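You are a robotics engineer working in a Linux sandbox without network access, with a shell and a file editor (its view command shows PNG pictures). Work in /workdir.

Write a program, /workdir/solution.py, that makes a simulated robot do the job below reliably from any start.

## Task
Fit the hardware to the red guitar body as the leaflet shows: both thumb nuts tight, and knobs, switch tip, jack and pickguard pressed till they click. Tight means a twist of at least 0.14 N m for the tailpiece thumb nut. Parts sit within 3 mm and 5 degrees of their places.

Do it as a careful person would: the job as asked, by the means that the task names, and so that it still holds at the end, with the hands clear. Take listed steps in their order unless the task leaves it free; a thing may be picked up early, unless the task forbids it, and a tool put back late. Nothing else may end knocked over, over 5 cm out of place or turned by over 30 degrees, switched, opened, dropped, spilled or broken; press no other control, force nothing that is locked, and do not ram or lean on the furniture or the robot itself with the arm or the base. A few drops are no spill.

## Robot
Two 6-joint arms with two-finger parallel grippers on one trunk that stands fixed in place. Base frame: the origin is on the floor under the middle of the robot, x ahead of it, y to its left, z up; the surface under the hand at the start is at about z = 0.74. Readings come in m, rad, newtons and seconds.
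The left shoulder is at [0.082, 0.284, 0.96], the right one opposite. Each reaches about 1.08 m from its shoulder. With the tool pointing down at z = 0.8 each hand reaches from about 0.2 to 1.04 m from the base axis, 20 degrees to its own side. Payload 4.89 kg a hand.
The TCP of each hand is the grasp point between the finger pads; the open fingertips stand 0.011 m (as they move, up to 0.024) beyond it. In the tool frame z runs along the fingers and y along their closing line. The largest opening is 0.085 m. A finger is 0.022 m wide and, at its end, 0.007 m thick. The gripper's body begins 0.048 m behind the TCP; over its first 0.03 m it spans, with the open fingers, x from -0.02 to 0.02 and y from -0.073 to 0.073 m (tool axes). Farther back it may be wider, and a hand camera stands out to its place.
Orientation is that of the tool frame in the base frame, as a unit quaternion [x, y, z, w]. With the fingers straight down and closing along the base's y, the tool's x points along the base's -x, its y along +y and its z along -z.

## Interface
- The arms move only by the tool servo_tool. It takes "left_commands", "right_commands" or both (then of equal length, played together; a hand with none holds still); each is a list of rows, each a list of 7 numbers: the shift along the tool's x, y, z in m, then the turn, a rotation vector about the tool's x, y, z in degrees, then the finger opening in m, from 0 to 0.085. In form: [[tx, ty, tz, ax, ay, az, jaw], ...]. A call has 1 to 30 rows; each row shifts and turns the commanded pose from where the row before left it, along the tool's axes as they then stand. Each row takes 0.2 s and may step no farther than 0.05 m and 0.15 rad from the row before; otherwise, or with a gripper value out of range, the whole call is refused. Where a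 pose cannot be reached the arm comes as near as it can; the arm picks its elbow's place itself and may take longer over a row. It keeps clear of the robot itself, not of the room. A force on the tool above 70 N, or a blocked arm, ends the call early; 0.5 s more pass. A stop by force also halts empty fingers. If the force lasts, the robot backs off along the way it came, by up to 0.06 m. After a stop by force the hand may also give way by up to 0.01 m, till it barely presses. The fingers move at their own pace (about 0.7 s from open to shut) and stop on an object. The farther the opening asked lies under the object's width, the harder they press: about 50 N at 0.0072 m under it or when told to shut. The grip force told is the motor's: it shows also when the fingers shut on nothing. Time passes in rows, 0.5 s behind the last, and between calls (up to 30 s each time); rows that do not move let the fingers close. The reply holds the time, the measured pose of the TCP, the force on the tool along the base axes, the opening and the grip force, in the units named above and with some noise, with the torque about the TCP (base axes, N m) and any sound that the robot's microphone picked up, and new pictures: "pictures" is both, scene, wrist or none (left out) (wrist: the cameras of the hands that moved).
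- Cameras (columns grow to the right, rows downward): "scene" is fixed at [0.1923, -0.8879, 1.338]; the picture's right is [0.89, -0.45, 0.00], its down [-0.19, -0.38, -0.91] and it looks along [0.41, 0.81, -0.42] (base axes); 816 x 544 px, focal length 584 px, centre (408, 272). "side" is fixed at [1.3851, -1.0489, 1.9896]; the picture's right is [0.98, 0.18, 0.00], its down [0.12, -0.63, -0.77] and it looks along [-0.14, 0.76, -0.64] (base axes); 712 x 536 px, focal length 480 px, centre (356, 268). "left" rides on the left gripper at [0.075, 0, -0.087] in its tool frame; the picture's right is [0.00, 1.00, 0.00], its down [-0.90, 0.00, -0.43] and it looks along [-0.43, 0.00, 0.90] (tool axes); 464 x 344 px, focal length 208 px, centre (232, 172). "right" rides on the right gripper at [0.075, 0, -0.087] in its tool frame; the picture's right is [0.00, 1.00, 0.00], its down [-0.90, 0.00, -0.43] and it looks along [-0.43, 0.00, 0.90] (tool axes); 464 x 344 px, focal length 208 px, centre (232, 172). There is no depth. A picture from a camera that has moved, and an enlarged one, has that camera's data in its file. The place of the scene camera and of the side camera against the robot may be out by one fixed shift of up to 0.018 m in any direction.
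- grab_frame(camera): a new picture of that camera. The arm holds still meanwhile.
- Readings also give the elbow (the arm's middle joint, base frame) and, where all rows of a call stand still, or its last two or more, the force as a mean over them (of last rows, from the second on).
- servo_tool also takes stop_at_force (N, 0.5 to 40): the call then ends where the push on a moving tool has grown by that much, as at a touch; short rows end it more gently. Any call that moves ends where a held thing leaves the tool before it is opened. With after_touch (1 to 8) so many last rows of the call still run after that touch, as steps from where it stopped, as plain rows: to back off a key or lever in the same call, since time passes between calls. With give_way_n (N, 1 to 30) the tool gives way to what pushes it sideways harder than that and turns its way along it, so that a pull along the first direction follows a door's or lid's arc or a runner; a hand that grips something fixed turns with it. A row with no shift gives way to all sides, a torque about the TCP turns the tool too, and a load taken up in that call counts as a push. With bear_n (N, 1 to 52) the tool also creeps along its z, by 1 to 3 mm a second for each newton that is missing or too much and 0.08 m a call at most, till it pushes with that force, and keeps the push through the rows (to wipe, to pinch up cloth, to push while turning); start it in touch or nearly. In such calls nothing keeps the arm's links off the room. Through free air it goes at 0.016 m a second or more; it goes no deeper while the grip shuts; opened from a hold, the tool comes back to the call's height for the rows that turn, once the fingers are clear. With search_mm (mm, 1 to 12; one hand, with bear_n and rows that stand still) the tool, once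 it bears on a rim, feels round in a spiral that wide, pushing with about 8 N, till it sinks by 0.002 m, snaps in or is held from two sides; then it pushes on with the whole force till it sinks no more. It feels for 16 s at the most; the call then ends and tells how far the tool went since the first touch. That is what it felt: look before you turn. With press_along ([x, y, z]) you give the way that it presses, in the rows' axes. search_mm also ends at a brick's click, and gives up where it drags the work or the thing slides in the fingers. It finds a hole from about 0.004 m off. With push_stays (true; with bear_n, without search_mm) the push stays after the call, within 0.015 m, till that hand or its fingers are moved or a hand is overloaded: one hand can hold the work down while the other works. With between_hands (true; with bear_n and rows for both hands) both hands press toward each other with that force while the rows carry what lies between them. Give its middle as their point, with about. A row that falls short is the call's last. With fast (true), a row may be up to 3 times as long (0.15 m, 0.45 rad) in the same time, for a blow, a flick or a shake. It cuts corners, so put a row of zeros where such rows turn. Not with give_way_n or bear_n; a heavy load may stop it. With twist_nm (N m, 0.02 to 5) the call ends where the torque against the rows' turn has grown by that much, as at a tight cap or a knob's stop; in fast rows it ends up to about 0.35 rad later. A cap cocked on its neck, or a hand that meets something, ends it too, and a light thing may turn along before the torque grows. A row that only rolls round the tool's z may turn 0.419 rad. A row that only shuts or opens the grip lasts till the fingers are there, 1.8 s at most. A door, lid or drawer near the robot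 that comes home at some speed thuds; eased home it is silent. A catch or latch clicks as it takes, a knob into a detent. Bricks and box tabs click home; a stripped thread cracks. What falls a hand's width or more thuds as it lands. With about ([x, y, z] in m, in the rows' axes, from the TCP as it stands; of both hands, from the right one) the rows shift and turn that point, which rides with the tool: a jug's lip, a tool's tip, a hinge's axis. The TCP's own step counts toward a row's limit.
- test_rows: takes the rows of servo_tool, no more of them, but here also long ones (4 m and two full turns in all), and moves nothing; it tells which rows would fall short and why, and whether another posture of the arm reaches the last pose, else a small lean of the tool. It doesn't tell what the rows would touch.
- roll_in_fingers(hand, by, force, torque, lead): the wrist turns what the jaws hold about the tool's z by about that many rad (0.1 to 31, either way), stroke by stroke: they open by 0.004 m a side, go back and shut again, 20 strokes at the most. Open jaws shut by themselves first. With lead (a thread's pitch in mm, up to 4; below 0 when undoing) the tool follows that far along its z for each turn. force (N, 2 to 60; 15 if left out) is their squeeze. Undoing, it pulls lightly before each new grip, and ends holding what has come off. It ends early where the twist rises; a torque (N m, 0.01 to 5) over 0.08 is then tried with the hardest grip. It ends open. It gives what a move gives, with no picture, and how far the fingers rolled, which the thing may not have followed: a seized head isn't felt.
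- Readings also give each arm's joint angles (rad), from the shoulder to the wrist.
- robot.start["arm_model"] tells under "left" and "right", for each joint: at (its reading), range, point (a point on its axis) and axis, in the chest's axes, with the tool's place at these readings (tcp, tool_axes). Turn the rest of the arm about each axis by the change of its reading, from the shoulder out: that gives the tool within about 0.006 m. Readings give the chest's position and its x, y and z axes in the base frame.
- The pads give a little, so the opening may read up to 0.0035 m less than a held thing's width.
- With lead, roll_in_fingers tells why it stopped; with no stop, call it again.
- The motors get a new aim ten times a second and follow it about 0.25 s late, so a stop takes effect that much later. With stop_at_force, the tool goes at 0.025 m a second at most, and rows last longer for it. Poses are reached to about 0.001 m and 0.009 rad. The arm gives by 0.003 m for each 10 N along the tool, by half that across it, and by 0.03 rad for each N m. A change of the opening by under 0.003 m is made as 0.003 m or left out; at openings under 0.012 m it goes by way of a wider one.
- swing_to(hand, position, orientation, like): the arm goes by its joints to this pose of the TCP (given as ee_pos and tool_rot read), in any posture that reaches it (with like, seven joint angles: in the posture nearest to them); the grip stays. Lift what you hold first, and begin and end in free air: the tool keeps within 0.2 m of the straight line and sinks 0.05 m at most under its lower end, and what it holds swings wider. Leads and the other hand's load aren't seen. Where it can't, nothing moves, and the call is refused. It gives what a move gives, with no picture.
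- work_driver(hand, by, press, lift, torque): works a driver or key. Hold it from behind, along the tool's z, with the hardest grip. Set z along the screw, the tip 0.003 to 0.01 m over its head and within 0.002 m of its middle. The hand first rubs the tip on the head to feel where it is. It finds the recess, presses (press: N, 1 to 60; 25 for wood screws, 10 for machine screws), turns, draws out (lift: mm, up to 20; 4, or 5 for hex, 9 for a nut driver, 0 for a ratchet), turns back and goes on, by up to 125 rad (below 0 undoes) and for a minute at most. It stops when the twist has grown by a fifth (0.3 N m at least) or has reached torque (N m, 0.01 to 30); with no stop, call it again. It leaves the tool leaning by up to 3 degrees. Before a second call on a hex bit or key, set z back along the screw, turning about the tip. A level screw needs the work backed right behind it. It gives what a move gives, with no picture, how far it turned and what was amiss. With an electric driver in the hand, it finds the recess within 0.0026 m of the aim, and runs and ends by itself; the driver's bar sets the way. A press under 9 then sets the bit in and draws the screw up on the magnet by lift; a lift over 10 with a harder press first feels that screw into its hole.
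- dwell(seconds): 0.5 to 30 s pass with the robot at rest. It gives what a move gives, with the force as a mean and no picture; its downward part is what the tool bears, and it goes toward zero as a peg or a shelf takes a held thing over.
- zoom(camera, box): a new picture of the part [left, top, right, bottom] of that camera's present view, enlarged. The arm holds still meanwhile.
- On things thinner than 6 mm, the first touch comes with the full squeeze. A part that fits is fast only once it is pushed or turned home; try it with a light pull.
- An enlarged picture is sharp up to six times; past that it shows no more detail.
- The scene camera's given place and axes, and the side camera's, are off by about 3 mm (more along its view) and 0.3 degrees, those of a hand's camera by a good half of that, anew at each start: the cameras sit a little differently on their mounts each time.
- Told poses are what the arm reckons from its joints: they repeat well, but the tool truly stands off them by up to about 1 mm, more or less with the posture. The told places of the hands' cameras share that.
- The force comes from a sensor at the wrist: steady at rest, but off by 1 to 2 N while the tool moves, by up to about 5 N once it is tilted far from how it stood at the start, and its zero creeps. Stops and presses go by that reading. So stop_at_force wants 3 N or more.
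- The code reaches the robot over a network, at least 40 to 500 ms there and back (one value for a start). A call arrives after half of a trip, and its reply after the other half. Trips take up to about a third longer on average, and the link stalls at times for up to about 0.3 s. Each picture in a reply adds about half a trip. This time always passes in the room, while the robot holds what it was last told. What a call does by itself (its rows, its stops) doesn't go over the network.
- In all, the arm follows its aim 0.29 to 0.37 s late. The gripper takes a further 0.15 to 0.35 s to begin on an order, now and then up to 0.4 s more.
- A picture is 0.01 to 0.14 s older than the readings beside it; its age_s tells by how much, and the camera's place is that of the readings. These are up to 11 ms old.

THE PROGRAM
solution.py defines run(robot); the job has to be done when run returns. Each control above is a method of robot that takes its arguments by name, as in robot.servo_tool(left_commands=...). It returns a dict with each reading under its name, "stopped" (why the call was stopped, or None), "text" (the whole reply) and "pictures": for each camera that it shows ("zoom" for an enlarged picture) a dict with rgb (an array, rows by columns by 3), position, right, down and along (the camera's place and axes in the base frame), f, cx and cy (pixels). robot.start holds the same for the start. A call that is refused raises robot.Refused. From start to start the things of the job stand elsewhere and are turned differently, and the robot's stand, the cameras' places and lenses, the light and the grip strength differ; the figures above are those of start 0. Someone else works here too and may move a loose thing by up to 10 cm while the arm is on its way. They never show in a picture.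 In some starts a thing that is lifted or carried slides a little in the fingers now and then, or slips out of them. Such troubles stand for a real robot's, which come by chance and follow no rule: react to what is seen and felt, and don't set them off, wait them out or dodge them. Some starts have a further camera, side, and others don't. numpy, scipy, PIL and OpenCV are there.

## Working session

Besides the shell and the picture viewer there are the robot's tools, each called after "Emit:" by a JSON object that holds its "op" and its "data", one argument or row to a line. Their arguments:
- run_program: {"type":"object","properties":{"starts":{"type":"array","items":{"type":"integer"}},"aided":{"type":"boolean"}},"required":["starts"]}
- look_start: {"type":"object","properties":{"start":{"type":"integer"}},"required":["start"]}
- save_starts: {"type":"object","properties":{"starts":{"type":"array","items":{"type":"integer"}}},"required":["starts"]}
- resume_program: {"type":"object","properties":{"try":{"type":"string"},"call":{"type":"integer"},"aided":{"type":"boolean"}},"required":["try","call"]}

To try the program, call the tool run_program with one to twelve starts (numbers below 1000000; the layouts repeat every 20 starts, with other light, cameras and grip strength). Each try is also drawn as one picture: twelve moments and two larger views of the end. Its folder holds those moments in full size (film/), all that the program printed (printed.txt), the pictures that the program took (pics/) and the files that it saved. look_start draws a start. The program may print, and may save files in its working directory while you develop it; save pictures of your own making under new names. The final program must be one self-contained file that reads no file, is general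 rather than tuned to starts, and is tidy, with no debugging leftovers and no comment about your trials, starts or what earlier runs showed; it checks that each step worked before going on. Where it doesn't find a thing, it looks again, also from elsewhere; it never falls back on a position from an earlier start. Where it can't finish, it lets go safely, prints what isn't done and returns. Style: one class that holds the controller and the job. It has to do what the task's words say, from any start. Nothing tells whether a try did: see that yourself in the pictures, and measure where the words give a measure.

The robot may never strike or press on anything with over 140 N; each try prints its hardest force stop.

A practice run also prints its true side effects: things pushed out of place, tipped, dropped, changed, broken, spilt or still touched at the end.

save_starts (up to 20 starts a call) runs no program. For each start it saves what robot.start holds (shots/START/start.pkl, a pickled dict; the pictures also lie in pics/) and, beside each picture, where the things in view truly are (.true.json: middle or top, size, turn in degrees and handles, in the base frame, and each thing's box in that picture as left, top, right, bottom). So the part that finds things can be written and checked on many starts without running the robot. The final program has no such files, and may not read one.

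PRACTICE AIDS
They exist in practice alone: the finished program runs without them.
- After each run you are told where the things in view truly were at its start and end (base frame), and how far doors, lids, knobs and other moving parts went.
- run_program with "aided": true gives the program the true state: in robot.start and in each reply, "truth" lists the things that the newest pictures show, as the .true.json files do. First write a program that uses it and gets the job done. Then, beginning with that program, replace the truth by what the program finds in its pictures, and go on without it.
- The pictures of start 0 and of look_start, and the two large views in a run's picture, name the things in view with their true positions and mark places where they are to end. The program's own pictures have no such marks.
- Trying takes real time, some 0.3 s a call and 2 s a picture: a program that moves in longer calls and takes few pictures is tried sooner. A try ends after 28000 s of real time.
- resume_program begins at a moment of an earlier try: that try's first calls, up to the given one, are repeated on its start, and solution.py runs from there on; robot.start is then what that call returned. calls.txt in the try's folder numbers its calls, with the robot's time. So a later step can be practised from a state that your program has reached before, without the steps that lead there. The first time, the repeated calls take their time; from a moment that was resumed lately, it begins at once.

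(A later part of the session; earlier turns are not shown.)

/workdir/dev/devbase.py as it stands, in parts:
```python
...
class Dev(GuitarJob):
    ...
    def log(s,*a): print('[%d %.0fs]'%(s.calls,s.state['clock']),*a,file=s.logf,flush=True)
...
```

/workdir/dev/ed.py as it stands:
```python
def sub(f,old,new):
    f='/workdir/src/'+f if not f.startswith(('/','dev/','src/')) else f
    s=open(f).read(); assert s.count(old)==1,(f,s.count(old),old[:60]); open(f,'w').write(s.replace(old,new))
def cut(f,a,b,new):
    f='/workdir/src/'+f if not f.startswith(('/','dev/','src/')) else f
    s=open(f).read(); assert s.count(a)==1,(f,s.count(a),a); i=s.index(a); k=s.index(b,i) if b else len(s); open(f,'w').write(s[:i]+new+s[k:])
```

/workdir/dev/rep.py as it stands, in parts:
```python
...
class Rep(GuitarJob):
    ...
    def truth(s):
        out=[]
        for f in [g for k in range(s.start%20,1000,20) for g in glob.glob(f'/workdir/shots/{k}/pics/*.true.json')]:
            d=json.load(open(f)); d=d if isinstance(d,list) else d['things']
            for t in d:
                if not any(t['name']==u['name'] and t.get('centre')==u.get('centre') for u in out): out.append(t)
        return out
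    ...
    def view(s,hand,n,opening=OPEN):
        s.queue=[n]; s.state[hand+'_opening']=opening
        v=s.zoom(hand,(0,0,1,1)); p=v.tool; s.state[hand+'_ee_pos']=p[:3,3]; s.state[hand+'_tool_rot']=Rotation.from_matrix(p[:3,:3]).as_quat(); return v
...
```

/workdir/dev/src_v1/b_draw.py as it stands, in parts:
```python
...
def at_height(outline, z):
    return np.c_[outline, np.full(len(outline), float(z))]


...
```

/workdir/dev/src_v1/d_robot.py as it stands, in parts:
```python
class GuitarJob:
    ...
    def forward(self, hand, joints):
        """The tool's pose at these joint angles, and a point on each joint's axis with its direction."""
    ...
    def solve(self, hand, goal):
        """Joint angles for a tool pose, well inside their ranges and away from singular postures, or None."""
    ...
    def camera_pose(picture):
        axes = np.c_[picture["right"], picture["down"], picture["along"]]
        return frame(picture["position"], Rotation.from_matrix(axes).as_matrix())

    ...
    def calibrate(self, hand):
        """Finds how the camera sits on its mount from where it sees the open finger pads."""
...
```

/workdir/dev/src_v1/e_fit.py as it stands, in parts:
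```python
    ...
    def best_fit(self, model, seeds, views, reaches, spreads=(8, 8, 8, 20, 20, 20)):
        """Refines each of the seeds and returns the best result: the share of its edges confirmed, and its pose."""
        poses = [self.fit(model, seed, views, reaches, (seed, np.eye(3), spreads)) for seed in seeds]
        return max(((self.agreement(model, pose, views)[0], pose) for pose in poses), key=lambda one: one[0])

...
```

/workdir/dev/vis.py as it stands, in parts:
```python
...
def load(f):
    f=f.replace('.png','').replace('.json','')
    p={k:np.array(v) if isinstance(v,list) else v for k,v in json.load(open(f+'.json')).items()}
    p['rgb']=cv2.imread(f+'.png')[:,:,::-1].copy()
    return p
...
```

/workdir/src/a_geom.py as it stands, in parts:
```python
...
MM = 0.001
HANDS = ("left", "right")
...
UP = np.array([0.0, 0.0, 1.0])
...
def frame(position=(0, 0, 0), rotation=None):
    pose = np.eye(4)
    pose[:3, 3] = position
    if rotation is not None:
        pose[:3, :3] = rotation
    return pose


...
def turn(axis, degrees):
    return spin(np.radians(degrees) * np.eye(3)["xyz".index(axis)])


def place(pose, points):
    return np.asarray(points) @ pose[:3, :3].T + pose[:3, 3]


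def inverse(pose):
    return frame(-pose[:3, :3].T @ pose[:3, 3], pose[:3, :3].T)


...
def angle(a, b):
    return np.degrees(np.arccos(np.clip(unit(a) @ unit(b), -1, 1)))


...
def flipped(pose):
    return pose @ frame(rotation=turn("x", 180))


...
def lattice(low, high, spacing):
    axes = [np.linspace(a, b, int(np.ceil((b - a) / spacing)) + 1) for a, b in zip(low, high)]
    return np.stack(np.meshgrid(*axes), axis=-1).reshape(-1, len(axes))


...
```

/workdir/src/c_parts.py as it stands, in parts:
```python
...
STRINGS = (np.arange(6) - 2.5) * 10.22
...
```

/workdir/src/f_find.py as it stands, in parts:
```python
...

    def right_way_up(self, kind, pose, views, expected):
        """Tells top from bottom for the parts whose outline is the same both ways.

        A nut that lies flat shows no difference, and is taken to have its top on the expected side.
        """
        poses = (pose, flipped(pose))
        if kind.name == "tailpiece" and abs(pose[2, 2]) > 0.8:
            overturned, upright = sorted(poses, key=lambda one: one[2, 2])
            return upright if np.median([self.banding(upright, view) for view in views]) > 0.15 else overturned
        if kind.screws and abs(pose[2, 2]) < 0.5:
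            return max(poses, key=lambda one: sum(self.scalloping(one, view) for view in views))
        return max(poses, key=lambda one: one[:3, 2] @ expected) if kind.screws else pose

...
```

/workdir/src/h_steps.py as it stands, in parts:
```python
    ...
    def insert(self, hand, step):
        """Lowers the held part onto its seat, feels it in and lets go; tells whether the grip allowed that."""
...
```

View /workdir/view/a.png

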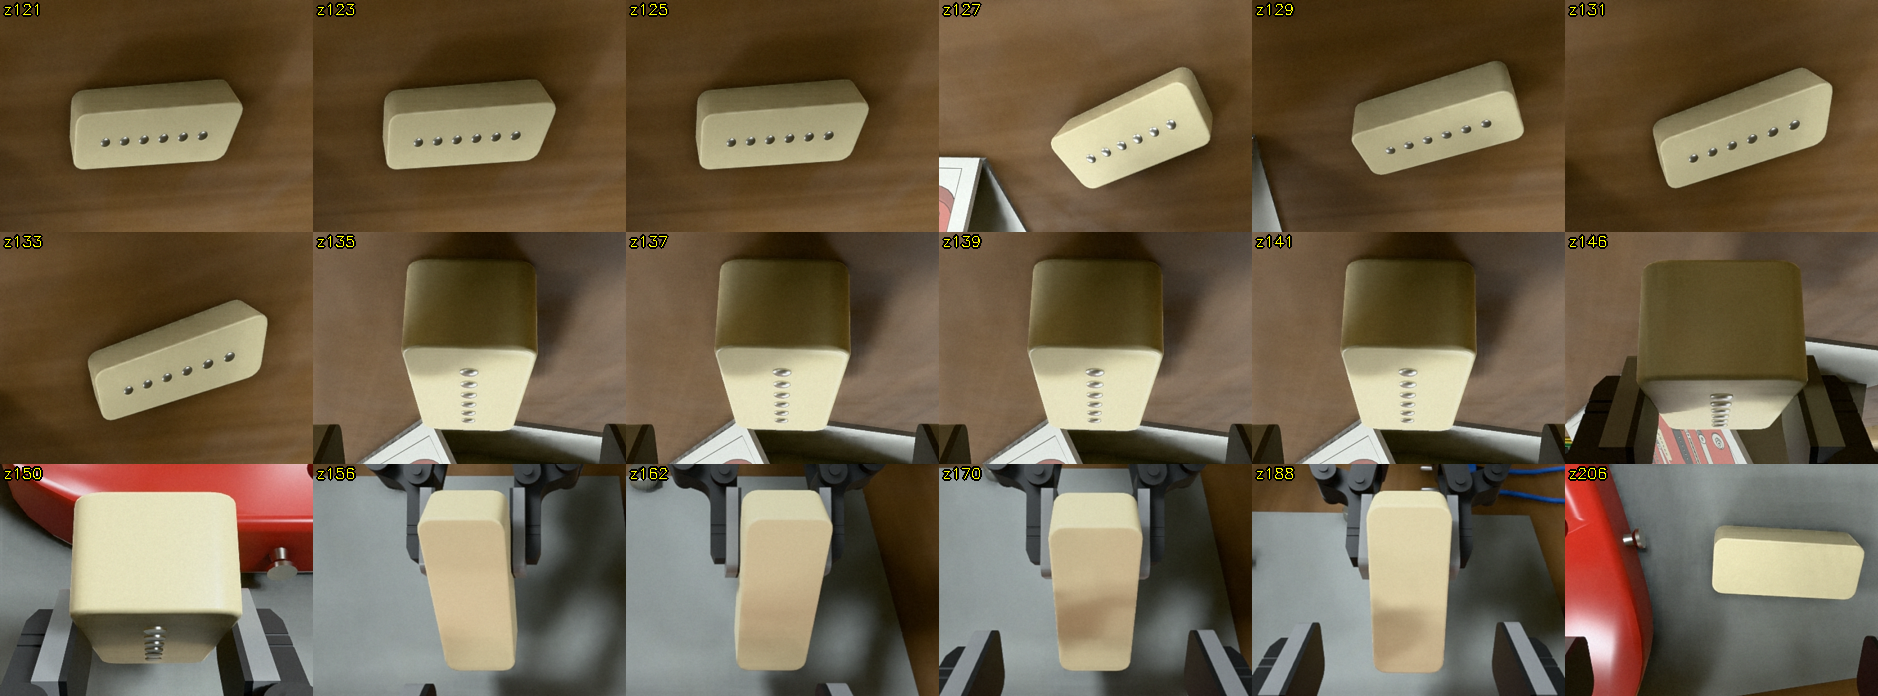

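```bash
cd /workdir && cat dev/t_survey.py dev/t_plan.py dev/truth.py dev/ed.py; for r in 018_start163 023_start200 028_start221 030_start400 036_start420; do ls runs/$r | head -5 | tr '\n' ' '; ls runs/$r/pics | wc -l; done; df -h /workdir | tail -1
```

```text
exec(open('/workdir/dev/rep.py').read())
import resource
def ends(j):
    z=j.zooms; return z[6+23], z[6+47] if len(z)>53 else None
for run in sys.argv[1:]:
    j=Rep(run); bearings(j); a,b=ends(j); t=time.process_time(); j.search({h:survey_views(j,h,e) for h,e in zip(HANDS,(a,b)) if e})
    T=j.truth(); out=[]; used=set()
    for k in j.kinds.values():
        if not k.grips: continue
        for u in T:
            if NAMES[k.name] in u['name'] and 'size' in u and (b or u['centre'][1]>0):
                m=[p for p in j.loose if p.kind is k and np.linalg.norm(p.pose[:3,3]-u['centre'])<0.006]
                if m: used.add(id(m[0])); out.append('%.2f'%m[0].rating+('' if abs(min(angle((m[0].pose[:3,:3]@s)[:,2],UP) for s in k.turns)-min(u['tilt'],180-u['tilt'] if k.name=='thumb nut' else 999))<16 else '(TILT %s %d/%d)'%(k.name,angle(m[0].pose[:3,2],UP),u['tilt'])))
                else: out.append('MISS %s %s t%d %s'%(k.name,np.array(u['centre'])*1e3,u['tilt'],['%s %.2f/%.2f'%(p.kind.name,p.share,p.rating) for p in j.sightings if np.linalg.norm(p.pose[:3,3]-u['centre'])<0.02]))
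    print(run,'%.0fs %dMB'%(time.process_time()-t,resource.getrusage(0).ru_maxrss//1000),' '.join(out),'| FALSE',['%s %s %.2f/%.2f'%(p.kind.name,(p.pose[:3,3]*1e3).round(),p.share,p.rating) for p in j.loose if p.kind.grips and id(p) not in used],'plugs',sum(not p.kind.grips for p in j.loose),[len(v) for v in j.clutter.values()],flush=True)
exec(open('/workdir/dev/rep.py').read())
src=open('/workdir/dev/devbase.py').read(); import pickle as _pickle
exec(src[src.index('KEEP='):src.index('class Dev')])
def loaded(n):
    j=Rep('011_start%s'%n); thaw(j,open('/workdir/dev/snap_%s.pkl'%n,'rb')); j.bench=levelled(j.bench); j.map_ground(); j.map_terrain(); return j
if __name__=='__main__':
  for n in sys.argv[1:]:
    j=loaded(n); out=[]
    for step in j.steps:
        part=j.choose_part(step) if not j.stale.clear() else None
        t=time.process_time()
        try:
            p=j.plan(part,step,j.nearest_hand(part.pose[:3,3]))
            while p is None:
                h,T,sh=j.plan_push(part); out.append('PUSH %s %s lean %.0f %s %.0fs'%(step.kind.name,h,angle(T[:3,2],-UP),sh*1e3,time.process_time()-t)); part.pose=shifted(part.pose,0.9*sh); p=j.plan(part,step,h)
            T=part.pose@p.approach
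            if p.aim!='seat' or p.cost>11 or step.kind.name=='pickguard': out.append('%s(t%.0f): %s %s c%.1f lean %.0f w%.0f/%.0f %.0fs'%(step.kind.name,angle(part.pose[:3,2],UP),p.aim,p.hand,p.cost,angle(T[:3,2],-UP),p.width*1e3,p.spread*1e3,time.process_time()-t))
        except RuntimeError as e: out.append('!! %s (t%.0f) %s %.0fs'%(e,angle(part.pose[:3,2],UP),part.pose[:3,3]*1e3,time.process_time()-t))
        step.fitted=step.seat; j.forget(part)
    print(n,' | '.join(out),flush=True)
import json,glob,sys
def things(s):
    out=[]
    for f in sorted(glob.glob(f'/workdir/shots/{s}/pics/*.true.json')):
        for t in json.load(open(f))['things']:
            if not any(t['name']==u['name'] and t['centre']==u['centre'] for u in out): out.append(t)
    return out
if __name__=='__main__':
    for s in sys.argv[1:]:
        print('==',s)
        for t in sorted(things(s),key=lambda t:t['name']):
            if 'patch' in t['name']: continue
            print('  %-22s'%t['name'],t['centre'],t['size'],t['yaw'],t['tilt'],{k:v for k,v in t.items() if k not in('name','centre','size','yaw','tilt','box','foot_top_z')} or '')
def sub(f,old,new):
    f='/workdir/src/'+f if not f.startswith(('/','dev/','src/')) else f
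    s=open(f).read(); assert s.count(old)==1,(f,s.count(old),old[:60]); open(f,'w').write(s.replace(old,new))
def cut(f,a,b,new):
    f='/workdir/src/'+f if not f.startswith(('/','dev/','src/')) else f
    s=open(f).read(); assert s.count(a)==1,(f,s.count(a),a); i=s.index(a); k=s.index(b,i) if b else len(s); open(f,'w').write(s[:i]+new+s[k:])
calls.txt film film.png log.txt o0066_map.png 1112
calls.txt film film.png log.txt o0066_map.png 566
calls.txt film film.png log.txt o0066_map.png 576
calls.txt film film.png pics printed.txt 2150
calls.txt film film.png pics printed.txt 552
/dev/vda        252G   12G   71G  14% /
```

```bash
cd /workdir && cat > dev/t_poles.py <<'EOF'
exec(open('/workdir/dev/rep.py').read())
def meta(f):
    return json.load(open(f[:-4]+'.json'))
def triples(j,p):
    """first three zooms after the survey that are centred on p from about 0.18 above"""
    out=[]
    for n in j.zooms[54:]:
        m=meta(j.files[n]); pos=np.array(m['position']); R=np.c_[m['right'],m['down'],m['along']]
        l=R.T@(p-pos); u=m['f']*l[:2]/l[2]+[m['cx'],m['cy']]
        if 0.16<pos[2]-p[2]<0.3 and np.abs(u-[2*j.lens['left']['cx']/2,0][0]*0-np.array(j._size)/2).max()<60 and l[2]>0: out.append(n)
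        if len(out)==3: break
    return out
res=[]
for run in sys.argv[1:]:
    try: j=Rep(run)
    except Exception as e: print(run,'skip',e); continue
    if len(j.zooms)<70: continue
    z=j.zooms
    try:
        for k,h in enumerate(HANDS):
            j.view(h,z[3*k]); j.queue=list(z[3*k:3*k+2]); j.calibrate(h)
    except Exception as e: print(run,'skip',e); continue
    j._size=j.view('left',z[60]).rgb.shape[1::-1]
    for u in j.truth():
        if 'pickup' in u['name'] and 'size' in u:
            p=np.array(u['centre']); ns=triples(j,p)
            if len(ns)<3: continue
            k=j.kinds['black pickup' if 'black' in u['name'] else 'cream pickup']
            hand='left' if p[1]>0 else 'right'
            views=[j.view(hand,n) for n in ns]
            seeds=[frame(p,turn('z',u['yaw'])@turn('y',pt)@turn('x',r)) for r in ((0,) if u['tilt']<3 else (0,90,-90,180)) for pt in ((0,) if u['tilt']<3 else (0,8,-8))]
            sh,pose=j.best_fit(k.model,seeds,views,(4,2.5,1.5,1,.6,.4))
            res.append((run,k.name,hand,ns,pose,sh,u['tilt'],j.correction[hand]))
            print(run,k.name,ns,'tilt',u['tilt'],'share %.2f up %.2f'%(sh,pose[2,2]),flush=True)
pickle.dump(res,open('/tmp/poles_%s.pkl'%sys.argv[1],'wb'))
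EOF
R=($(ls runs | grep -E '^(013|014|018|019|023|028|030|034|036|037)_')); echo ${#R[@]}
A=(); B=(); for i in ${!R[@]}; do if (( i % 2 )); then A+=(${R[$i]}); else B+=(${R[$i]}); fi; done
export OMP_NUM_THREADS=1
(timeout 560 python3 dev/t_poles.py ${A[@]} > /tmp/pa.txt 2>&1 &) ; timeout 560 python3 dev/t_poles.py ${B[@]} > /tmp/pb.txt 2>&1; sleep 5; cat /tmp/pa.txt /tmp/pb.txt | sort | cut -c1-120
```

```text
68
013_start123 cream pickup [69, 71, 73] tilt 0 share 0.08 up 1.00
013_start139 cream pickup [69, 71, 73] tilt 0 share 0.08 up 1.00
014_start140 black pickup [69, 71, 73] tilt 7 share 0.10 up 1.00
014_start140 cream pickup [114, 116, 118] tilt 0 share 0.06 up 0.99
014_start142 black pickup [69, 71, 73] tilt 0 share 0.11 up 1.00
014_start142 cream pickup [114, 116, 118] tilt 0 share 0.08 up 1.00
014_start145 black pickup [69, 71, 73] tilt 0 share 0.09 up 1.00
014_start145 cream pickup [114, 116, 118] tilt 0 share 0.07 up 1.00
014_start151 black pickup [69, 71, 73] tilt 9 share 0.10 up 0.16
014_start151 cream pickup [114, 116, 118] tilt 0 share 0.05 up 1.00
014_start153 black pickup [69, 71, 73] tilt 0 share 0.11 up 0.99
014_start153 cream pickup [114, 116, 118] tilt 0 share 0.09 up 1.00
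014_start155 black pickup [69, 71, 73] tilt 0 share 0.10 up 1.00
014_start155 cream pickup [114, 116, 118] tilt 10 share 0.14 up 0.11
014_start155 cream pickup [114, 116, 118] tilt 10 share 0.14 up 0.11
014_start157 black pickup [69, 71, 73] tilt 20 share 0.12 up 0.98
014_start158 black pickup [69, 71, 73] tilt 0 share 0.09 up 1.00
014_start158 cream pickup [114, 116, 118] tilt 0 share 0.05 up 1.00
018_start163 black pickup [69, 71, 73] tilt 0 share 0.09 up 0.99
018_start163 cream pickup [162, 164, 166] tilt 0 share 0.07 up 1.00
018_start164 black pickup [69, 71, 73] tilt 11 share 0.09 up 0.01
018_start164 cream pickup [114, 116, 118] tilt 0 share 0.07 up 1.00
018_start166 black pickup [69, 71, 73] tilt 15 share 0.08 up 0.02
018_start166 cream pickup [114, 116, 118] tilt 0 share 0.06 up 1.00
018_start167 black pickup [69, 71, 73] tilt 0 share 0.07 up 1.00
018_start167 cream pickup [114, 116, 118] tilt 0 share 0.05 up 1.00
018_start169 black pickup [69, 71, 73] tilt 0 share 0.10 up 1.00
018_start169 cream pickup [114, 116, 118] tilt 0 share 0.08 up 1.00
018_start171 black pickup [69, 71, 73] tilt 9 share 0.14 up -0.04
018_start171 cream pickup [163, 165, 167] tilt 0 share 0.08 up 1.00
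018_start172 black pickup [69, 71, 73] tilt 0 share 0.10 up 1.00
018_start172 cream pickup [114, 116, 118] tilt 0 share 0.08 up 1.00
018_start177 black pickup [69, 71, 73] tilt 20 share 0.13 up 0.97
018_start177 cream pickup [174, 176, 178] tilt 0 share 0.09 up 1.00
023_start200 black pickup [69, 71, 73] tilt 7 share 0.10 up 1.00
023_start200 cream pickup [114, 116, 118] tilt 0 share 0.07 up 1.00
023_start202 black pickup [69, 71, 73] tilt 0 share 0.11 up 1.00
023_start202 cream pickup [114, 116, 118] tilt 0 share 0.08 up 1.00
023_start205 black pickup [69, 71, 73] tilt 0 share 0.13 up 1.00
023_start205 cream pickup [114, 116, 118] tilt 0 share 0.10 up 1.00
023_start208 black pickup [69, 71, 73] tilt 0 share 0.08 up 0.99
023_start210 black pickup [69, 71, 73] tilt 0 share 0.09 up 1.00
023_start210 cream pickup [114, 116, 118] tilt 0 share 0.06 up 1.00
023_start214 black pickup [69, 71, 73] tilt 0 share 0.08 up 1.00
023_start214 cream pickup [114, 116, 118] tilt 0 share 0.06 up 1.00
023_start216 black pickup [69, 71, 73] tilt 0 share 0.11 up 1.00
023_start216 cream pickup [114, 116, 118] tilt 0 share 0.06 up 1.00
023_start218 black pickup [69, 71, 73] tilt 0 share 0.12 up 1.00
023_start218 cream pickup [114, 116, 118] tilt 0 share 0.07 up 1.00
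028_start221 black pickup [69, 71, 73] tilt 0 share 0.07 up 1.00
028_start221 black pickup [69, 71, 73] tilt 0 share 0.07 up 1.00
028_start221 cream pickup [114, 116, 118] tilt 0 share 0.06 up 1.00
028_start223 black pickup [69, 71, 73] tilt 0 share 0.07 up 1.00
028_start223 cream pickup [122, 124, 126] tilt 0 share 0.06 up 1.00
028_start224 black pickup [69, 71, 73] tilt 11 share 0.09 up 0.99
028_start224 cream pickup [114, 116, 118] tilt 0 share 0.08 up 1.00
028_start226 black pickup [69, 71, 73] tilt 15 share 0.08 up 0.99
028_start226 cream pickup [114, 116, 118] tilt 0 share 0.06 up 1.00
028_start227 black pickup [69, 71, 73] tilt 0 share 0.07 up 1.00
028_start227 cream pickup [114, 116, 118] tilt 0 share 0.05 up 1.00
028_start229 black pickup [69, 71, 73] tilt 0 share 0.09 up 1.00
028_start229 cream pickup [122, 124, 126] tilt 0 share 0.09 up 1.00
028_start231 black pickup [69, 71, 73] tilt 9 share 0.11 up 0.17
028_start231 cream pickup [115, 117, 119] tilt 0 share 0.06 up 1.00
028_start232 black pickup [69, 71, 73] tilt 0 share 0.09 up 1.00
028_start232 cream pickup [122, 124, 126] tilt 0 share 0.08 up 1.00
030_start400 black pickup [69, 71, 73] tilt 7 share 0.11 up 1.00
030_start400 cream pickup [114, 116, 118] tilt 0 share 0.06 up 1.00
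030_start403 black pickup [69, 71, 73] tilt 0 share 0.10 up 1.00
030_start403 cream pickup [114, 116, 118] tilt 0 share 0.09 up 1.00
030_start408 black pickup [69, 71, 73] tilt 0 share 0.10 up 1.00
030_start408 cream pickup [114, 116, 118] tilt 0 share 0.07 up 0.99
030_start413 black pickup [69, 71, 73] tilt 0 share 0.09 up 0.99
030_start413 cream pickup [114, 116, 118] tilt 0 share 0.07 up 0.99
030_start415 black pickup [69, 71, 73] tilt 0 share 0.12 up 1.00
030_start415 cream pickup [114, 116, 118] tilt 10 share 0.12 up -0.09
030_start415 cream pickup [114, 116, 118] tilt 10 share 0.12 up 0.12
030_start417 black pickup [69, 71, 73] tilt 20 share 0.09 up 0.98
030_start417 cream pickup [150, 152, 154] tilt 0 share 0.06 up 1.00
030_start418 black pickup [69, 71, 73] tilt 0 share 0.13 up 1.00
030_start418 cream pickup [114, 116, 118] tilt 0 share 0.07 up 1.00
030_start419 black pickup [69, 71, 73] tilt 0 share 0.07 up 1.00
030_start419 cream pickup [114, 116, 118] tilt 0 share 0.08 up 1.00
036_start420 black pickup [69, 71, 73] tilt 7 share 0.10 up 1.00
036_start420 cream pickup [114, 116, 118] tilt 0 share 0.06 up 1.00
036_start422 black pickup [69, 71, 73] tilt 0 share 0.10 up 1.00
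036_start422 cream pickup [114, 116, 118] tilt 0 share 0.07 up 1.00
036_start423 black pickup [69, 71, 73] tilt 0 share 0.08 up 1.00
036_start423 cream pickup [114, 116, 118] tilt 0 share 0.07 up 1.00
036_start425 black pickup [69, 71, 73] tilt 0 share 0.09 up 1.00
036_start425 cream pickup [114, 116, 118] tilt 0 share 0.09 up 1.00
036_start428 black pickup [69, 71, 73] tilt 0 share 0.12 up 1.00
036_start428 cream pickup [114, 116, 118] tilt 0 share 0.07 up 1.00
036_start439 black pickup [69, 71, 73] tilt 0 share 0.08 up 1.00
036_start439 cream pickup [114, 116, 118] tilt 0 share 0.10 up 1.00
037_start431 black pickup [69, 71, 73] tilt 9 share 0.10 up 0.14
037_start431 cream pickup [114, 116, 118] tilt 0 share 0.06 up 1.00
037_start441 black pickup [69, 71, 73] tilt 0 share 0.08 up 1.00
037_start441 black pickup [69, 71, 73] tilt 0 share 0.09 up 1.00
037_start441 cream pickup [114, 116, 118] tilt 0 share 0.06 up 1.00
037_start444 black pickup [69, 71, 73] tilt 11 share 0.09 up 0.01
037_start444 cream pickup [114, 116, 118] tilt 0 share 0.09 up 1.00
037_start446 black pickup [69, 71, 73] tilt 15 share 0.08 up 0.98
037_start446 cream pickup [163, 165, 167] tilt 0 share 0.06 up 1.00
037_start452 black pickup [69, 71, 73] tilt 0 share 0.08 up 1.00
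037_start452 cream pickup [114, 116, 118] tilt 0 share 0.08 up 1.00
037_start456 black pickup [69, 71, 73] tilt 0 share 0.09 up 1.00
037_start456 cream pickup [114, 116, 118] tilt 0 share 0.07 up 1.00
```

```bash
cd /workdir && sed -i "s/turn('z',u\['yaw'\])/turn('z',u['yaw']+90)/" dev/t_poles.py && python3 - <<'EOF'
import sys; sys.path.insert(0,'/workdir/dev')
from ed import *
sub('f_find.py','''    def right_way_up(self, kind, pose, views, expected):''','''    def studding(self, pose, view):
        """Above zero if a pickup's face at +z shows pole pieces, below zero if it shows plain, zero if it is unseen."""
        if angle(place(inverse(pose), view.pose[:3, 3]) - (0, 0, 0.013), UP) > 78:
            return 0.0
        patch = lattice((-3.5, -3.5, 13), (3.5, 3.5, 13), 0.35)
        shade = self.shade(view, place(pose, (patch + at_height([(x, 0) for x in STRINGS], 0)[:, None]) * MM))
        return np.log(np.median(shade.std(axis=1)) / 0.05 + 1e-6)

    def right_way_up(self, kind, pose, views, expected):''')
sub('f_find.py','''        poses = (pose, flipped(pose))
        if kind.name == "tailpiece"''','''        poses = (pose, flipped(pose))
        if kind.name.endswith("pickup"):
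            return max(poses, key=lambda one: sum(self.studding(one, view) for view in views))
        if kind.name == "tailpiece"''')
s=open('/workdir/dev/t_poles.py').read()
s=s.replace("""print(run,k.name,ns,'tilt',u['tilt'],'share %.2f up %.2f'%(sh,pose[2,2]),flush=True)""",
"""pose=max((pose,flipped(pose)),key=lambda q:q[2,2]); plain=pose@frame((0,0.0095,0))
            print(run,k.name[:5],ns[0],'t%d'%u['tilt'],'share %.2f up %.2f'%(sh,pose[2,2]),'top',np.array([j.studding(pose,v) for v in views]),'plain',np.array([j.studding(plain,v) for v in views]),'flip',np.array([j.studding(flipped(pose),v) for v in views]),flush=True)""")
open('/workdir/dev/t_poles.py','w').write(s)
EOF
R=($(ls runs | grep -E '^(014|018|023|028|030|036|037)_')); A=(); B=(); for i in ${!R[@]}; do if (( i % 2 )); then A+=(${R[$i]}); else B+=(${R[$i]}); fi; done
export OMP_NUM_THREADS=1
(timeout 560 python3 dev/t_poles.py ${A[@]} > /tmp/pa.txt 2>&1 &) ; timeout 560 python3 dev/t_poles.py ${B[@]} > /tmp/pb.txt 2>&1; sleep 8; cat /tmp/pa.txt /tmp/pb.txt | sort -k2,2 -k1,1 | uniq | cut -c1-130
```

```text
014_start140 black 69 t7 share 0.74 up 0.99 top [2.5 1.6 2.4] plain [-0.5  0.1  0.1] flip [0. 0. 0.]
014_start142 black 69 t0 share 0.77 up 1.00 top [2.5 2.5 2.6] plain [-0.7 -0.3 -0.3] flip [0. 0. 0.]
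014_start145 black 69 t0 share 0.79 up 1.00 top [2.5 1.7 2.6] plain [-1.2 -0.2 -1. ] flip [0. 0. 0.]
014_start151 black 69 t9 share 0.76 up 0.99 top [2.4 1.9 2.4] plain [-0.1  0.   0.1] flip [0. 0. 0.]
014_start153 black 69 t0 share 0.86 up 1.00 top [2.4 2.5 2.5] plain [-0.7 -0.5 -0.4] flip [0. 0. 0.]
014_start155 black 69 t0 share 0.81 up 1.00 top [2.6 2.5 2.7] plain [-0.7 -0.5 -0.4] flip [0. 0. 0.]
014_start157 black 69 t20 share 0.77 up 0.93 top [2.1 2.3 1.9] plain [-0.1 -0.5 -0.2] flip [0. 0. 0.]
014_start158 black 69 t0 share 0.82 up 1.00 top [2.5 2.4 2.6] plain [-1.  -0.3 -0.9] flip [0. 0. 0.]
018_start163 black 69 t0 share 0.78 up 1.00 top [2.4 2.6 2.6] plain [-1.1 -0.6 -0.4] flip [0. 0. 0.]
018_start164 black 69 t11 share 0.79 up 0.98 top [2.5 2.5 2.5] plain [-0.8 -1.2 -1.2] flip [0. 0. 0.]
018_start166 black 69 t15 share 0.77 up 0.97 top [2.2 2.4 2.5] plain [-0.5 -0.9 -0.8] flip [0. 0. 0.]
018_start167 black 69 t0 share 0.76 up 1.00 top [2.5 1.9 2.2] plain [-0.4 -0.  -0.1] flip [0. 0. 0.]
018_start169 black 69 t0 share 0.84 up 1.00 top [2.5 2.5 2.6] plain [-0.9 -0.3 -0.5] flip [0. 0. 0.]
018_start171 black 69 t9 share 0.75 up 0.99 top [2.3 2.6 2.5] plain [ 0.1 -0.3 -0.1] flip [0. 0. 0.]
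018_start172 black 69 t0 share 0.80 up 1.00 top [2.5 2.4 2.5] plain [-0.9 -0.6 -0.8] flip [0. 0. 0.]
018_start177 black 69 t20 share 0.77 up 0.93 top [2.3 2.3 2.4] plain [-0.  -0.3 -0.1] flip [0. 0. 0.]
023_start200 black 69 t7 share 0.78 up 0.99 top [2.4 1.9 2.4] plain [-0.3 -0.   0.2] flip [0. 0. 0.]
023_start202 black 69 t0 share 0.83 up 1.00 top [2.5 2.5 2.6] plain [-0.5 -0.3 -0.3] flip [0. 0. 0.]
023_start205 black 69 t0 share 0.77 up 1.00 top [2.6 1.9 2.7] plain [-0.2 -0.2 -0.1] flip [0. 0. 0.]
023_start208 black 69 t0 share 0.77 up 1.00 top [2.4 2.6 2.5] plain [-1.  -0.6 -0.5] flip [0. 0. 0.]
023_start210 black 69 t0 share 0.74 up 1.00 top [2.6 2.4 2.6] plain [-1.1 -0.1 -0.9] flip [0. 0. 0.]
023_start214 black 69 t0 share 0.78 up 1.00 top [2.7 2.4 2.6] plain [-1.  -0.1 -0.9] flip [0. 0. 0.]
023_start216 black 69 t0 share 0.82 up 1.00 top [2.6 1.6 2.6] plain [-1.   0.  -0.7] flip [0. 0. 0.]
023_start218 black 69 t0 share 0.81 up 1.00 top [2.5 2.4 2.6] plain [-0.8 -0.2 -0.4] flip [0. 0. 0.]
028_start221 black 69 t0 share 0.79 up 1.00 top [2.7 2.3 2.6] plain [-1.   0.  -0.5] flip [0. 0. 0.]
028_start223 black 69 t0 share 0.82 up 1.00 top [2.4 2.3 2.5] plain [-1.3 -0.5 -1. ] flip [0. 0. 0.]
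028_start224 black 69 t11 share 0.78 up 0.98 top [2.6 1.5 2.6] plain [-0.7 -0.2 -0.4] flip [0. 0. 0.]
028_start226 black 69 t15 share 0.75 up 0.97 top [2.2 2.1 1.8] plain [-1.2 -0.6 -0.1] flip [0. 0. 0.]
028_start227 black 69 t0 share 0.81 up 1.00 top [2.4 1.7 2.2] plain [-0.4 -0.1 -0.2] flip [0. 0. 0.]
028_start229 black 69 t0 share 0.85 up 1.00 top [2.4 2.6 2.5] plain [-0.9 -0.3 -0.4] flip [0. 0. 0.]
028_start231 black 69 t9 share 0.76 up 0.99 top [2.4 1.9 2.4] plain [-0.1  0.2  0.2] flip [0. 0. 0.]
028_start232 black 69 t0 share 0.79 up 1.00 top [2.4 2.6 2.5] plain [-0.6 -0.3 -0.2] flip [0. 0. 0.]
030_start400 black 69 t7 share 0.73 up 0.99 top [2.4 1.7 2.4] plain [-0.2  0.1  0.2] flip [0. 0. 0.]
030_start403 black 69 t0 share 0.79 up 1.00 top [2.6 2.5 2.6] plain [-0.5 -0.3 -0.1] flip [0. 0. 0.]
030_start408 black 69 t0 share 0.83 up 1.00 top [2.5 2.5 2.6] plain [-0.7 -0.2 -0.4] flip [0. 0. 0.]
030_start413 black 69 t0 share 0.78 up 1.00 top [2.6 2.4 2.6] plain [-1.  -0.4 -1.1] flip [0. 0. 0.]
030_start415 black 69 t0 share 0.81 up 1.00 top [2.4 2.5 2.5] plain [-0.6 -0.3 -0.1] flip [0. 0. 0.]
030_start417 black 69 t20 share 0.69 up 0.93 top [2.3 2.4 2.1] plain [-0.3 -0.9 -0.2] flip [0. 0. 0.]
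030_start418 black 69 t0 share 0.79 up 1.00 top [2.5 2.4 2.6] plain [-0.4 -0.1 -0.1] flip [0. 0. 0.]
030_start419 black 69 t0 share 0.86 up 1.00 top [2.5 2.6 2.6] plain [-1.1 -0.8 -0.6] flip [0. 0. 0.]
036_start420 black 69 t7 share 0.75 up 0.99 top [2.4 1.6 2.3] plain [-0.4 -0.   0. ] flip [0. 0. 0.]
036_start422 black 69 t0 share 0.84 up 1.00 top [2.3 2.3 2.5] plain [-0.9 -0.3 -0.6] flip [0. 0. 0.]
036_start423 black 69 t0 share 0.77 up 1.00 top [2.5 2.6 2.6] plain [-1.  -0.6 -0.3] flip [0. 0. 0.]
036_start425 black 69 t0 share 0.68 up 1.00 top [2.6 1.8 2.6] plain [-0.7 -0.1 -0.5] flip [0. 0. 0.]
036_start428 black 69 t0 share 0.82 up 1.00 top [2.5 2.5 2.6] plain [-0.5 -0.2 -0.2] flip [0. 0. 0.]
036_start439 black 69 t0 share 0.84 up 1.00 top [2.4 2.6 2.6] plain [-0.8 -0.3 -0.3] flip [0. 0. 0.]
037_start431 black 69 t9 share 0.78 up 0.99 top [2.4 1.7 2.2] plain [-0.3  0.   0.1] flip [0. 0. 0.]
037_start441 black 69 t0 share 0.80 up 1.00 top [2.5 2.1 2.5] plain [-1.1 -0.2 -0.7] flip [0. 0. 0.]
037_start444 black 69 t11 share 0.78 up 0.98 top [2.6 1.7 2.6] plain [-0.7 -0.1 -0.7] flip [0. 0. 0.]
037_start446 black 69 t15 share 0.76 up 0.97 top [2.3 2.3 2. ] plain [-0.9 -0.5 -0. ] flip [0. 0. 0.]
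037_start452 black 69 t0 share 0.80 up 1.00 top [2.6 2.5 2.6] plain [-1.1 -0.8 -0.9] flip [0. 0. 0.]
037_start456 black 69 t0 share 0.80 up 1.00 top [2.6 1.6 2.6] plain [-0.9  0.1 -0.7] flip [0. 0. 0.]
014_start140 cream 114 t0 share 0.77 up 1.00 top [1.1 1.2 1.6] plain [-3.4 -2.  -2.3] flip [0. 0. 0.]
014_start142 cream 114 t0 share 0.75 up 1.00 top [1.2 1.  1.5] plain [-2.5 -1.9 -1.8] flip [0. 0. 0.]
014_start145 cream 114 t0 share 0.71 up 1.00 top [0.7 0.8 1.3] plain [-3.  -2.6 -2.7] flip [0. 0. 0.]
014_start151 cream 114 t0 share 0.70 up 1.00 top [1.  1.2 1.5] plain [-3.7 -1.8 -2.2] flip [0. 0. 0.]
014_start153 cream 114 t0 share 0.76 up 1.00 top [1.  1.3 1.8] plain [-2.5 -1.6 -2.1] flip [0. 0. 0.]
014_start155 cream 114 t10 share 0.78 up 0.99 top [1.3 1.1 1.5] plain [-2.6 -1.7 -1.5] flip [0. 0. 0.]
014_start158 cream 114 t0 share 0.74 up 1.00 top [1.1 1.2 1.6] plain [-2.8 -1.9 -2.3] flip [0. 0. 0.]
018_start163 cream 162 t0 share 0.72 up 1.00 top [1.4 1.6 1.7] plain [-1.8 -1.9 -1.7] flip [0. 0. 0.]
018_start164 cream 114 t0 share 0.68 up 1.00 top [1.1 1.3 1.7] plain [-3.2 -1.4 -1.6] flip [0. 0. 0.]
018_start166 cream 114 t0 share 0.66 up 1.00 top [1.1 1.5 1.7] plain [-3.4 -2.  -1.1] flip [0. 0. 0.]
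018_start167 cream 114 t0 share 0.71 up 1.00 top [1.1 1.1 1.6] plain [-3.2 -1.7 -2.2] flip [0. 0. 0.]
018_start169 cream 114 t0 share 0.76 up 1.00 top [1.2 1.1 1.5] plain [-2.5 -1.8 -1.5] flip [0. 0. 0.]
018_start171 cream 163 t0 share 0.79 up 1.00 top [1.5 1.7 1.8] plain [-2.2 -1.2 -1.4] flip [0. 0. 0.]
018_start172 cream 114 t0 share 0.70 up 1.00 top [0.9 1.1 1.5] plain [-2.6 -2.2 -1.9] flip [0. 0. 0.]
018_start177 cream 174 t0 share 0.79 up 1.00 top [1.5 1.7 1.9] plain [-2.2 -1.9 -1.2] flip [0. 0. 0.]
023_start200 cream 114 t0 share 0.75 up 1.00 top [1.1 1.2 1.6] plain [-2.7 -2.2 -2. ] flip [0. 0. 0.]
023_start202 cream 114 t0 share 0.74 up 1.00 top [1.1 1.  1.4] plain [-2.4 -1.8 -1.9] flip [0. 0. 0.]
023_start205 cream 114 t0 share 0.73 up 1.00 top [1.  0.9 1.5] plain [-2.3 -1.6 -1.5] flip [0. 0. 0.]
023_start210 cream 114 t0 share 0.79 up 1.00 top [1.2 1.2 1.5] plain [-2.7 -2.5 -1.8] flip [0. 0. 0.]
023_start214 cream 114 t0 share 0.78 up 1.00 top [1.2 1.2 1.5] plain [-2.  -1.3 -2.4] flip [0. 0. 0.]
023_start216 cream 114 t0 share 0.76 up 1.00 top [1.  1.1 1.5] plain [-2.9 -2.6 -2.2] flip [0. 0. 0.]
023_start218 cream 114 t0 share 0.70 up 1.00 top [0.7 1.  1.5] plain [-2.7 -2.  -2.2] flip [0. 0. 0.]
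028_start221 cream 114 t0 share 0.78 up 1.00 top [1.3 1.3 1.7] plain [-2.9 -2.1 -2.7] flip [0. 0. 0.]
028_start223 cream 122 t0 share 0.77 up 1.00 top [0.9 0.9 1.2] plain [-2.9 -2.7 -2.5] flip [0. 0. 0.]
028_start224 cream 114 t0 share 0.67 up 1.00 top [1.2 1.1 1.4] plain [-2.8 -1.6 -1.8] flip [0. 0. 0.]
028_start226 cream 114 t0 share 0.69 up 1.00 top [0.9 0.9 1.5] plain [-3.2 -3.  -2.2] flip [0. 0. 0.]
028_start227 cream 114 t0 share 0.77 up 1.00 top [1.  1.1 1.6] plain [-3.2 -2.5 -2.8] flip [0. 0. 0.]
028_start229 cream 122 t0 share 0.76 up 1.00 top [1.5 1.5 1.9] plain [-2.7 -1.7 -1.3] flip [0. 0. 0.]
028_start231 cream 115 t0 share 0.73 up 1.00 top [1.1 1.2 1.6] plain [-3.1 -2.1 -2.2] flip [0. 0. 0.]
028_start232 cream 122 t0 share 0.66 up 1.00 top [1.2 1.6 1.6] plain [-2.5 -1.1 -1. ] flip [0. 0. 0.]
030_start400 cream 114 t0 share 0.70 up 1.00 top [1.1 1.1 1.6] plain [-3.  -2.2 -2.3] flip [0. 0. 0.]
030_start403 cream 114 t0 share 0.78 up 1.00 top [1.3 1.2 1.5] plain [-1.9 -1.5 -1.9] flip [0. 0. 0.]
030_start408 cream 114 t0 share 0.79 up 1.00 top [1.4 1.3 1.6] plain [-2.4 -1.5 -2.1] flip [0. 0. 0.]
030_start413 cream 114 t0 share 0.70 up 1.00 top [1.2 0.9 1.4] plain [-3.1 -2.4 -2.2] flip [0. 0. 0.]
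030_start415 cream 114 t10 share 0.75 up 0.98 top [1.3 1.5 1.8] plain [-2.4 -1.5 -1.1] flip [0. 0. 0.]
030_start417 cream 150 t0 share 0.70 up 1.00 top [0.9 1.  1.5] plain [-3.2 -2.7 -1.9] flip [0. 0. 0.]
030_start418 cream 114 t0 share 0.71 up 1.00 top [1.1 1.1 1.6] plain [-2.2 -1.8 -1.8] flip [0. 0. 0.]
030_start419 cream 114 t0 share 0.82 up 1.00 top [1.2 1.2 1.4] plain [-1.6 -1.5 -1.2] flip [0. 0. 0.]
036_start420 cream 114 t0 share 0.69 up 1.00 top [0.9 1.  1.5] plain [-2.8 -2.2 -2.3] flip [0. 0. 0.]
036_start422 cream 114 t0 share 0.63 up 1.00 top [0.5 0.7 1.3] plain [-2.9 -2.7 -2.7] flip [0. 0. 0.]
036_start423 cream 114 t0 share 0.78 up 1.00 top [1.6 1.7 1.8] plain [-1.2 -1.3 -1.6] flip [0. 0. 0.]
036_start425 cream 114 t0 share 0.74 up 1.00 top [1.  1.  1.5] plain [-2.5 -1.8 -1.8] flip [0. 0. 0.]
036_start428 cream 114 t0 share 0.74 up 1.00 top [1.3 1.3 1.6] plain [-2.3 -1.6 -2. ] flip [0. 0. 0.]
036_start439 cream 114 t0 share 0.76 up 1.00 top [1.6 1.8 1.8] plain [-1.5 -1.7 -1.5] flip [0. 0. 0.]
037_start431 cream 114 t0 share 0.73 up 1.00 top [1.  1.1 1.5] plain [-3.2 -2.5 -2.7] flip [0. 0. 0.]
037_start441 cream 114 t0 share 0.69 up 1.00 top [0.6 0.9 1.4] plain [-2.7 -2.6 -2.8] flip [0. 0. 0.]
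037_start444 cream 114 t0 share 0.77 up 1.00 top [1.3 1.2 1.6] plain [-3.2 -1.7 -1.6] flip [0. 0. 0.]
037_start446 cream 163 t0 share 0.75 up 1.00 top [1.1 1.2 1.7] plain [-3.3 -2.2 -1.7] flip [0. 0. 0.]
037_start452 cream 114 t0 share 0.75 up 1.00 top [1.3 1.3 1.6] plain [-2.8 -1.5 -1.4] flip [0. 0. 0.]
037_start456 cream 114 t0 share 0.75 up 1.00 top [1.5 1.2 1.6] plain [-2.8 -2.9 -1.6] flip [0. 0. 0.]
```

```bash
cd /workdir && cp -r src dev/src_v2 && rm -rf /tmp/v2 && python3 - <<'EOF'
import sys,subprocess; sys.path.insert(0,'/workdir/dev')
from ed import *
cut('f_find.py','    def studding(self','    def right_way_up','''    def studding(self, pose, view):
        """Above zero if a pickup's face at +z shows its row of pole pieces, below if it is plain, zero if unseen."""
        if angle(place(inverse(pose), view.pose[:3, 3]) - 13 * MM * UP, UP) > 78:
            return 0.0
        patches = lattice((-3.5, -3.5, 13), (3.5, 3.5, 13), 0.35) + STRINGS[:, None, None] * (1, 0, 0)
        row, *beside = (np.median(self.shade(view, place(pose, (patches + (0, y, 0)) * MM)).std(axis=1)) + 0.005
                        for y in (0, 9.5, -9.5))
        return np.log(row / np.mean(beside) / 2)

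''')
s=open('/workdir/dev/t_poles.py').read()
s=s.replace("plain=pose@frame((0,0.0095,0))","plain=None").replace("'plain',np.array([j.studding(plain,v) for v in views]),","")
open('/workdir/dev/t_poles.py','w').write(s)
EOF
cat > /tmp/wr.py <<'EOF'
exec(open('/workdir/dev/rep.py').read())
np.set_printoptions(precision=3,suppress=True,linewidth=200)
rows=[]
for run in sys.argv[1:]:
    try: j=Rep(run)
    except Exception as e: continue
    T=[u for u in j.truth() if 'guitar body' in u['name']]
    c=np.array(T[0]['centre']) if T else np.array([0.734,0,0])
    last=None
    for n in j.zooms[54:]:
        m=json.load(open(j.files[n][:-4]+'.json')); hand=m.get('camera') or m.get('of')
        told=j.camera_pose(m)
        if last is not None and np.allclose(told,last,atol=1e-3): continue
        last=told
        best=None
        tool=told@inverse(j.mount['left'])
        lean=angle(tool[:3,2],-UP)
        if lean<25 or tool[2,3]>0.9: continue
        tool=tool@frame((0,0,0.04)) if tool[2,3]+0.04*tool[2,2]>0.74 else tool
        out=[]
        for h in HANDS:
            q=j.solve(h,tool)
            if q is not None:
                p=j.forward(h,q)[1]; out.append((h,p[4],p[5]))
        if out:
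            h,a,b=max(out,key=lambda o:o[1][2])
            rows.append((a[2],run,n,h,int(lean),tool[:3,3],a,b,len(out)))
rows.sort(key=lambda r:r[0])
for r in rows[:45]: print(*r[1:])
print(len(rows))
EOF
export OMP_NUM_THREADS=1
(timeout 500 python3 dev/t_poles.py 036_start422 037_start441 037_start431 030_start417 036_start423 028_start231 023_start200 > /tmp/pa.txt 2>&1 &); timeout 560 python3 /tmp/wr.py $(ls runs | grep -E '^(018|023|028|030|034|036|037)_'); cat /tmp/pa.txt; head -c 600 runs/037_start441/pics/100_zoom.json
```

```text
028_start223 815 right 61 [ 0.85  -0.351  0.772] [ 0.568 -0.543  0.804] [ 0.6   -0.42   0.804] 1
030_start413 613 right 59 [ 0.602 -0.44   0.773] [ 0.291 -0.521  0.809] [ 0.345 -0.406  0.809] 1
036_start420 708 right 60 [ 0.531 -0.381  0.764] [ 0.338 -0.365  0.813] [ 0.316 -0.24   0.813] 1
023_start200 688 right 60 [ 0.528 -0.381  0.765] [ 0.333 -0.367  0.815] [ 0.312 -0.242  0.815] 1
028_start221 705 right 60 [ 0.569 -0.137  0.773] [ 0.38  -0.214  0.818] [ 0.313 -0.106  0.818] 2
030_start415 930 right 59 [ 0.552 -0.291  0.773] [ 0.35  -0.321  0.822] [ 0.312 -0.199  0.822] 1
028_start223 827 right 60 [ 0.884 -0.336  0.788] [ 0.607 -0.529  0.822] [ 0.634 -0.405  0.822] 1
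023_start200 700 right 60 [ 0.552 -0.406  0.78 ] [ 0.347 -0.39   0.823] [ 0.337 -0.263  0.823] 1
036_start420 720 right 60 [ 0.555 -0.404  0.779] [ 0.355 -0.384  0.826] [ 0.343 -0.258  0.826] 1
028_start221 717 right 60 [ 0.602 -0.147  0.788] [ 0.407 -0.224  0.831] [ 0.346 -0.112  0.831] 2
030_start417 735 right 60 [ 0.597 -0.27   0.772] [ 0.418 -0.272  0.834] [ 0.371 -0.154  0.834] 1
030_start415 942 right 59 [ 0.58  -0.31   0.785] [ 0.372 -0.336  0.834] [ 0.341 -0.212  0.834] 1
030_start417 747 right 59 [ 0.618 -0.296  0.786] [ 0.434 -0.294  0.85 ] [ 0.396 -0.173  0.85 ] 1
037_start456 728 right 60 [ 0.68  -0.276  0.773] [ 0.436 -0.541  0.852] [ 0.477 -0.421  0.852] 1
028_start223 1144 left 67 [ 0.731 -0.366  0.841] [ 0.743 -0.001  0.854] [ 0.677 -0.11   0.854] 1
037_start456 740 right 60 [ 0.698 -0.246  0.788] [ 0.464 -0.52   0.859] [ 0.497 -0.397  0.859] 1
036_start439 300 right 66 [0.821 0.273 0.84 ] [ 0.786 -0.09   0.86 ] [0.735 0.026 0.86 ] 1
036_start420 596 right 45 [ 0.901 -0.312  0.767] [ 0.648 -0.471  0.868] [ 0.661 -0.345  0.868] 1
028_start223 1152 right 44 [ 0.657 -0.205  0.76 ] [ 0.455 -0.302  0.869] [ 0.42  -0.179  0.869] 2
018_start177 496 right 50 [ 0.875 -0.403  0.763] [ 0.614 -0.622  0.872] [ 0.659 -0.504  0.872] 1
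036_start420 608 right 45 [ 0.927 -0.306  0.774] [ 0.677 -0.465  0.874] [ 0.687 -0.339  0.874] 1
018_start169 666 right 45 [ 0.577 -0.098  0.768] [ 0.402 -0.214  0.877] [ 0.339 -0.104  0.877] 2
028_start229 715 right 45 [ 0.575 -0.094  0.767] [ 0.402 -0.214  0.877] [ 0.338 -0.104  0.877] 2
030_start417 424 right 49 [ 0.844 -0.399  0.763] [ 0.584 -0.616  0.877] [ 0.629 -0.497  0.877] 1
018_start169 678 right 46 [ 0.605 -0.102  0.774] [ 0.424 -0.22   0.878] [ 0.365 -0.108  0.878] 2
018_start177 502 right 48 [ 0.846 -0.404  0.763] [ 0.584 -0.615  0.879] [ 0.63  -0.496  0.879] 1
028_start229 727 right 45 [ 0.603 -0.099  0.774] [ 0.423 -0.218  0.88 ] [ 0.363 -0.106  0.88 ] 2
028_start224 671 right 43 [ 0.803 -0.355  0.774] [ 0.564 -0.434  0.881] [ 0.569 -0.307  0.881] 1
037_start452 643 right 44 [ 0.807 -0.36   0.778] [ 0.552 -0.472  0.882] [ 0.567 -0.345  0.882] 1
023_start200 630 right 45 [ 0.809 -0.306  0.775] [ 0.598 -0.353  0.884] [ 0.584 -0.227  0.883] 2
036_start423 755 right 44 [ 0.857 -0.363  0.777] [ 0.594 -0.526  0.884] [ 0.62  -0.401  0.884] 1
028_start224 683 right 44 [ 0.829 -0.363  0.78 ] [ 0.586 -0.442  0.885] [ 0.593 -0.315  0.885] 1
037_start452 655 right 44 [ 0.834 -0.362  0.783] [ 0.579 -0.472  0.885] [ 0.594 -0.346  0.885] 1
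023_start202 989 right 44 [ 0.77  -0.352  0.775] [ 0.508 -0.518  0.886] [ 0.537 -0.394  0.886] 1
037_start446 650 right 44 [ 0.702 -0.305  0.775] [ 0.448 -0.489  0.886] [ 0.473 -0.365  0.886] 1
030_start403 773 right 43 [ 0.85  -0.363  0.774] [ 0.59  -0.52   0.886] [ 0.615 -0.395  0.886] 1
018_start177 826 right 45 [ 0.599 -0.277  0.774] [ 0.405 -0.325  0.886] [ 0.374 -0.202  0.886] 1
023_start202 1001 right 45 [ 0.798 -0.342  0.781] [ 0.536 -0.511  0.886] [ 0.562 -0.387  0.886] 1
036_start423 767 right 45 [ 0.883 -0.355  0.784] [ 0.622 -0.521  0.887] [ 0.646 -0.396  0.887] 1
030_start403 785 right 44 [ 0.878 -0.355  0.78 ] [ 0.618 -0.514  0.887] [ 0.641 -0.389  0.887] 1
030_start408 698 left 45 [ 0.589 -0.196  0.776] [ 0.458 -0.045  0.887] [ 0.362 -0.128  0.887] 2
023_start200 642 right 45 [ 0.834 -0.32   0.783] [ 0.62  -0.365  0.888] [ 0.609 -0.238  0.888] 1
028_start226 676 right 44 [ 0.702 -0.303  0.776] [ 0.449 -0.487  0.889] [ 0.473 -0.362  0.889] 1
018_start177 838 right 46 [ 0.623 -0.295  0.781] [ 0.424 -0.339  0.889] [ 0.398 -0.214  0.889] 1
028_start226 688 right 44 [ 0.728 -0.289  0.781] [ 0.479 -0.476  0.891] [ 0.498 -0.35   0.891] 1
391
036_start422 cream 114 t0 share 0.63 up 1.00 top [1.7 1.8 2.4] flip [0. 0. 0.]
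036_start422 black 69 t0 share 0.84 up 1.00 top [2.4 1.9 2.3] flip [0. 0. 0.]
037_start441 cream 114 t0 share 0.69 up 1.00 top [1.7 2.  2.6] flip [0. 0. 0.]
037_start441 black 69 t0 share 0.80 up 1.00 top [2.7 1.4 2.3] flip [0. 0. 0.]
037_start441 black 69 t0 share 0.80 up 1.00 top [2.7 1.4 2.3] flip [0. 0. 0.]head: cannot open 'runs/037_start441/pics/100_zoom.json' for reading: No such file or directory
```

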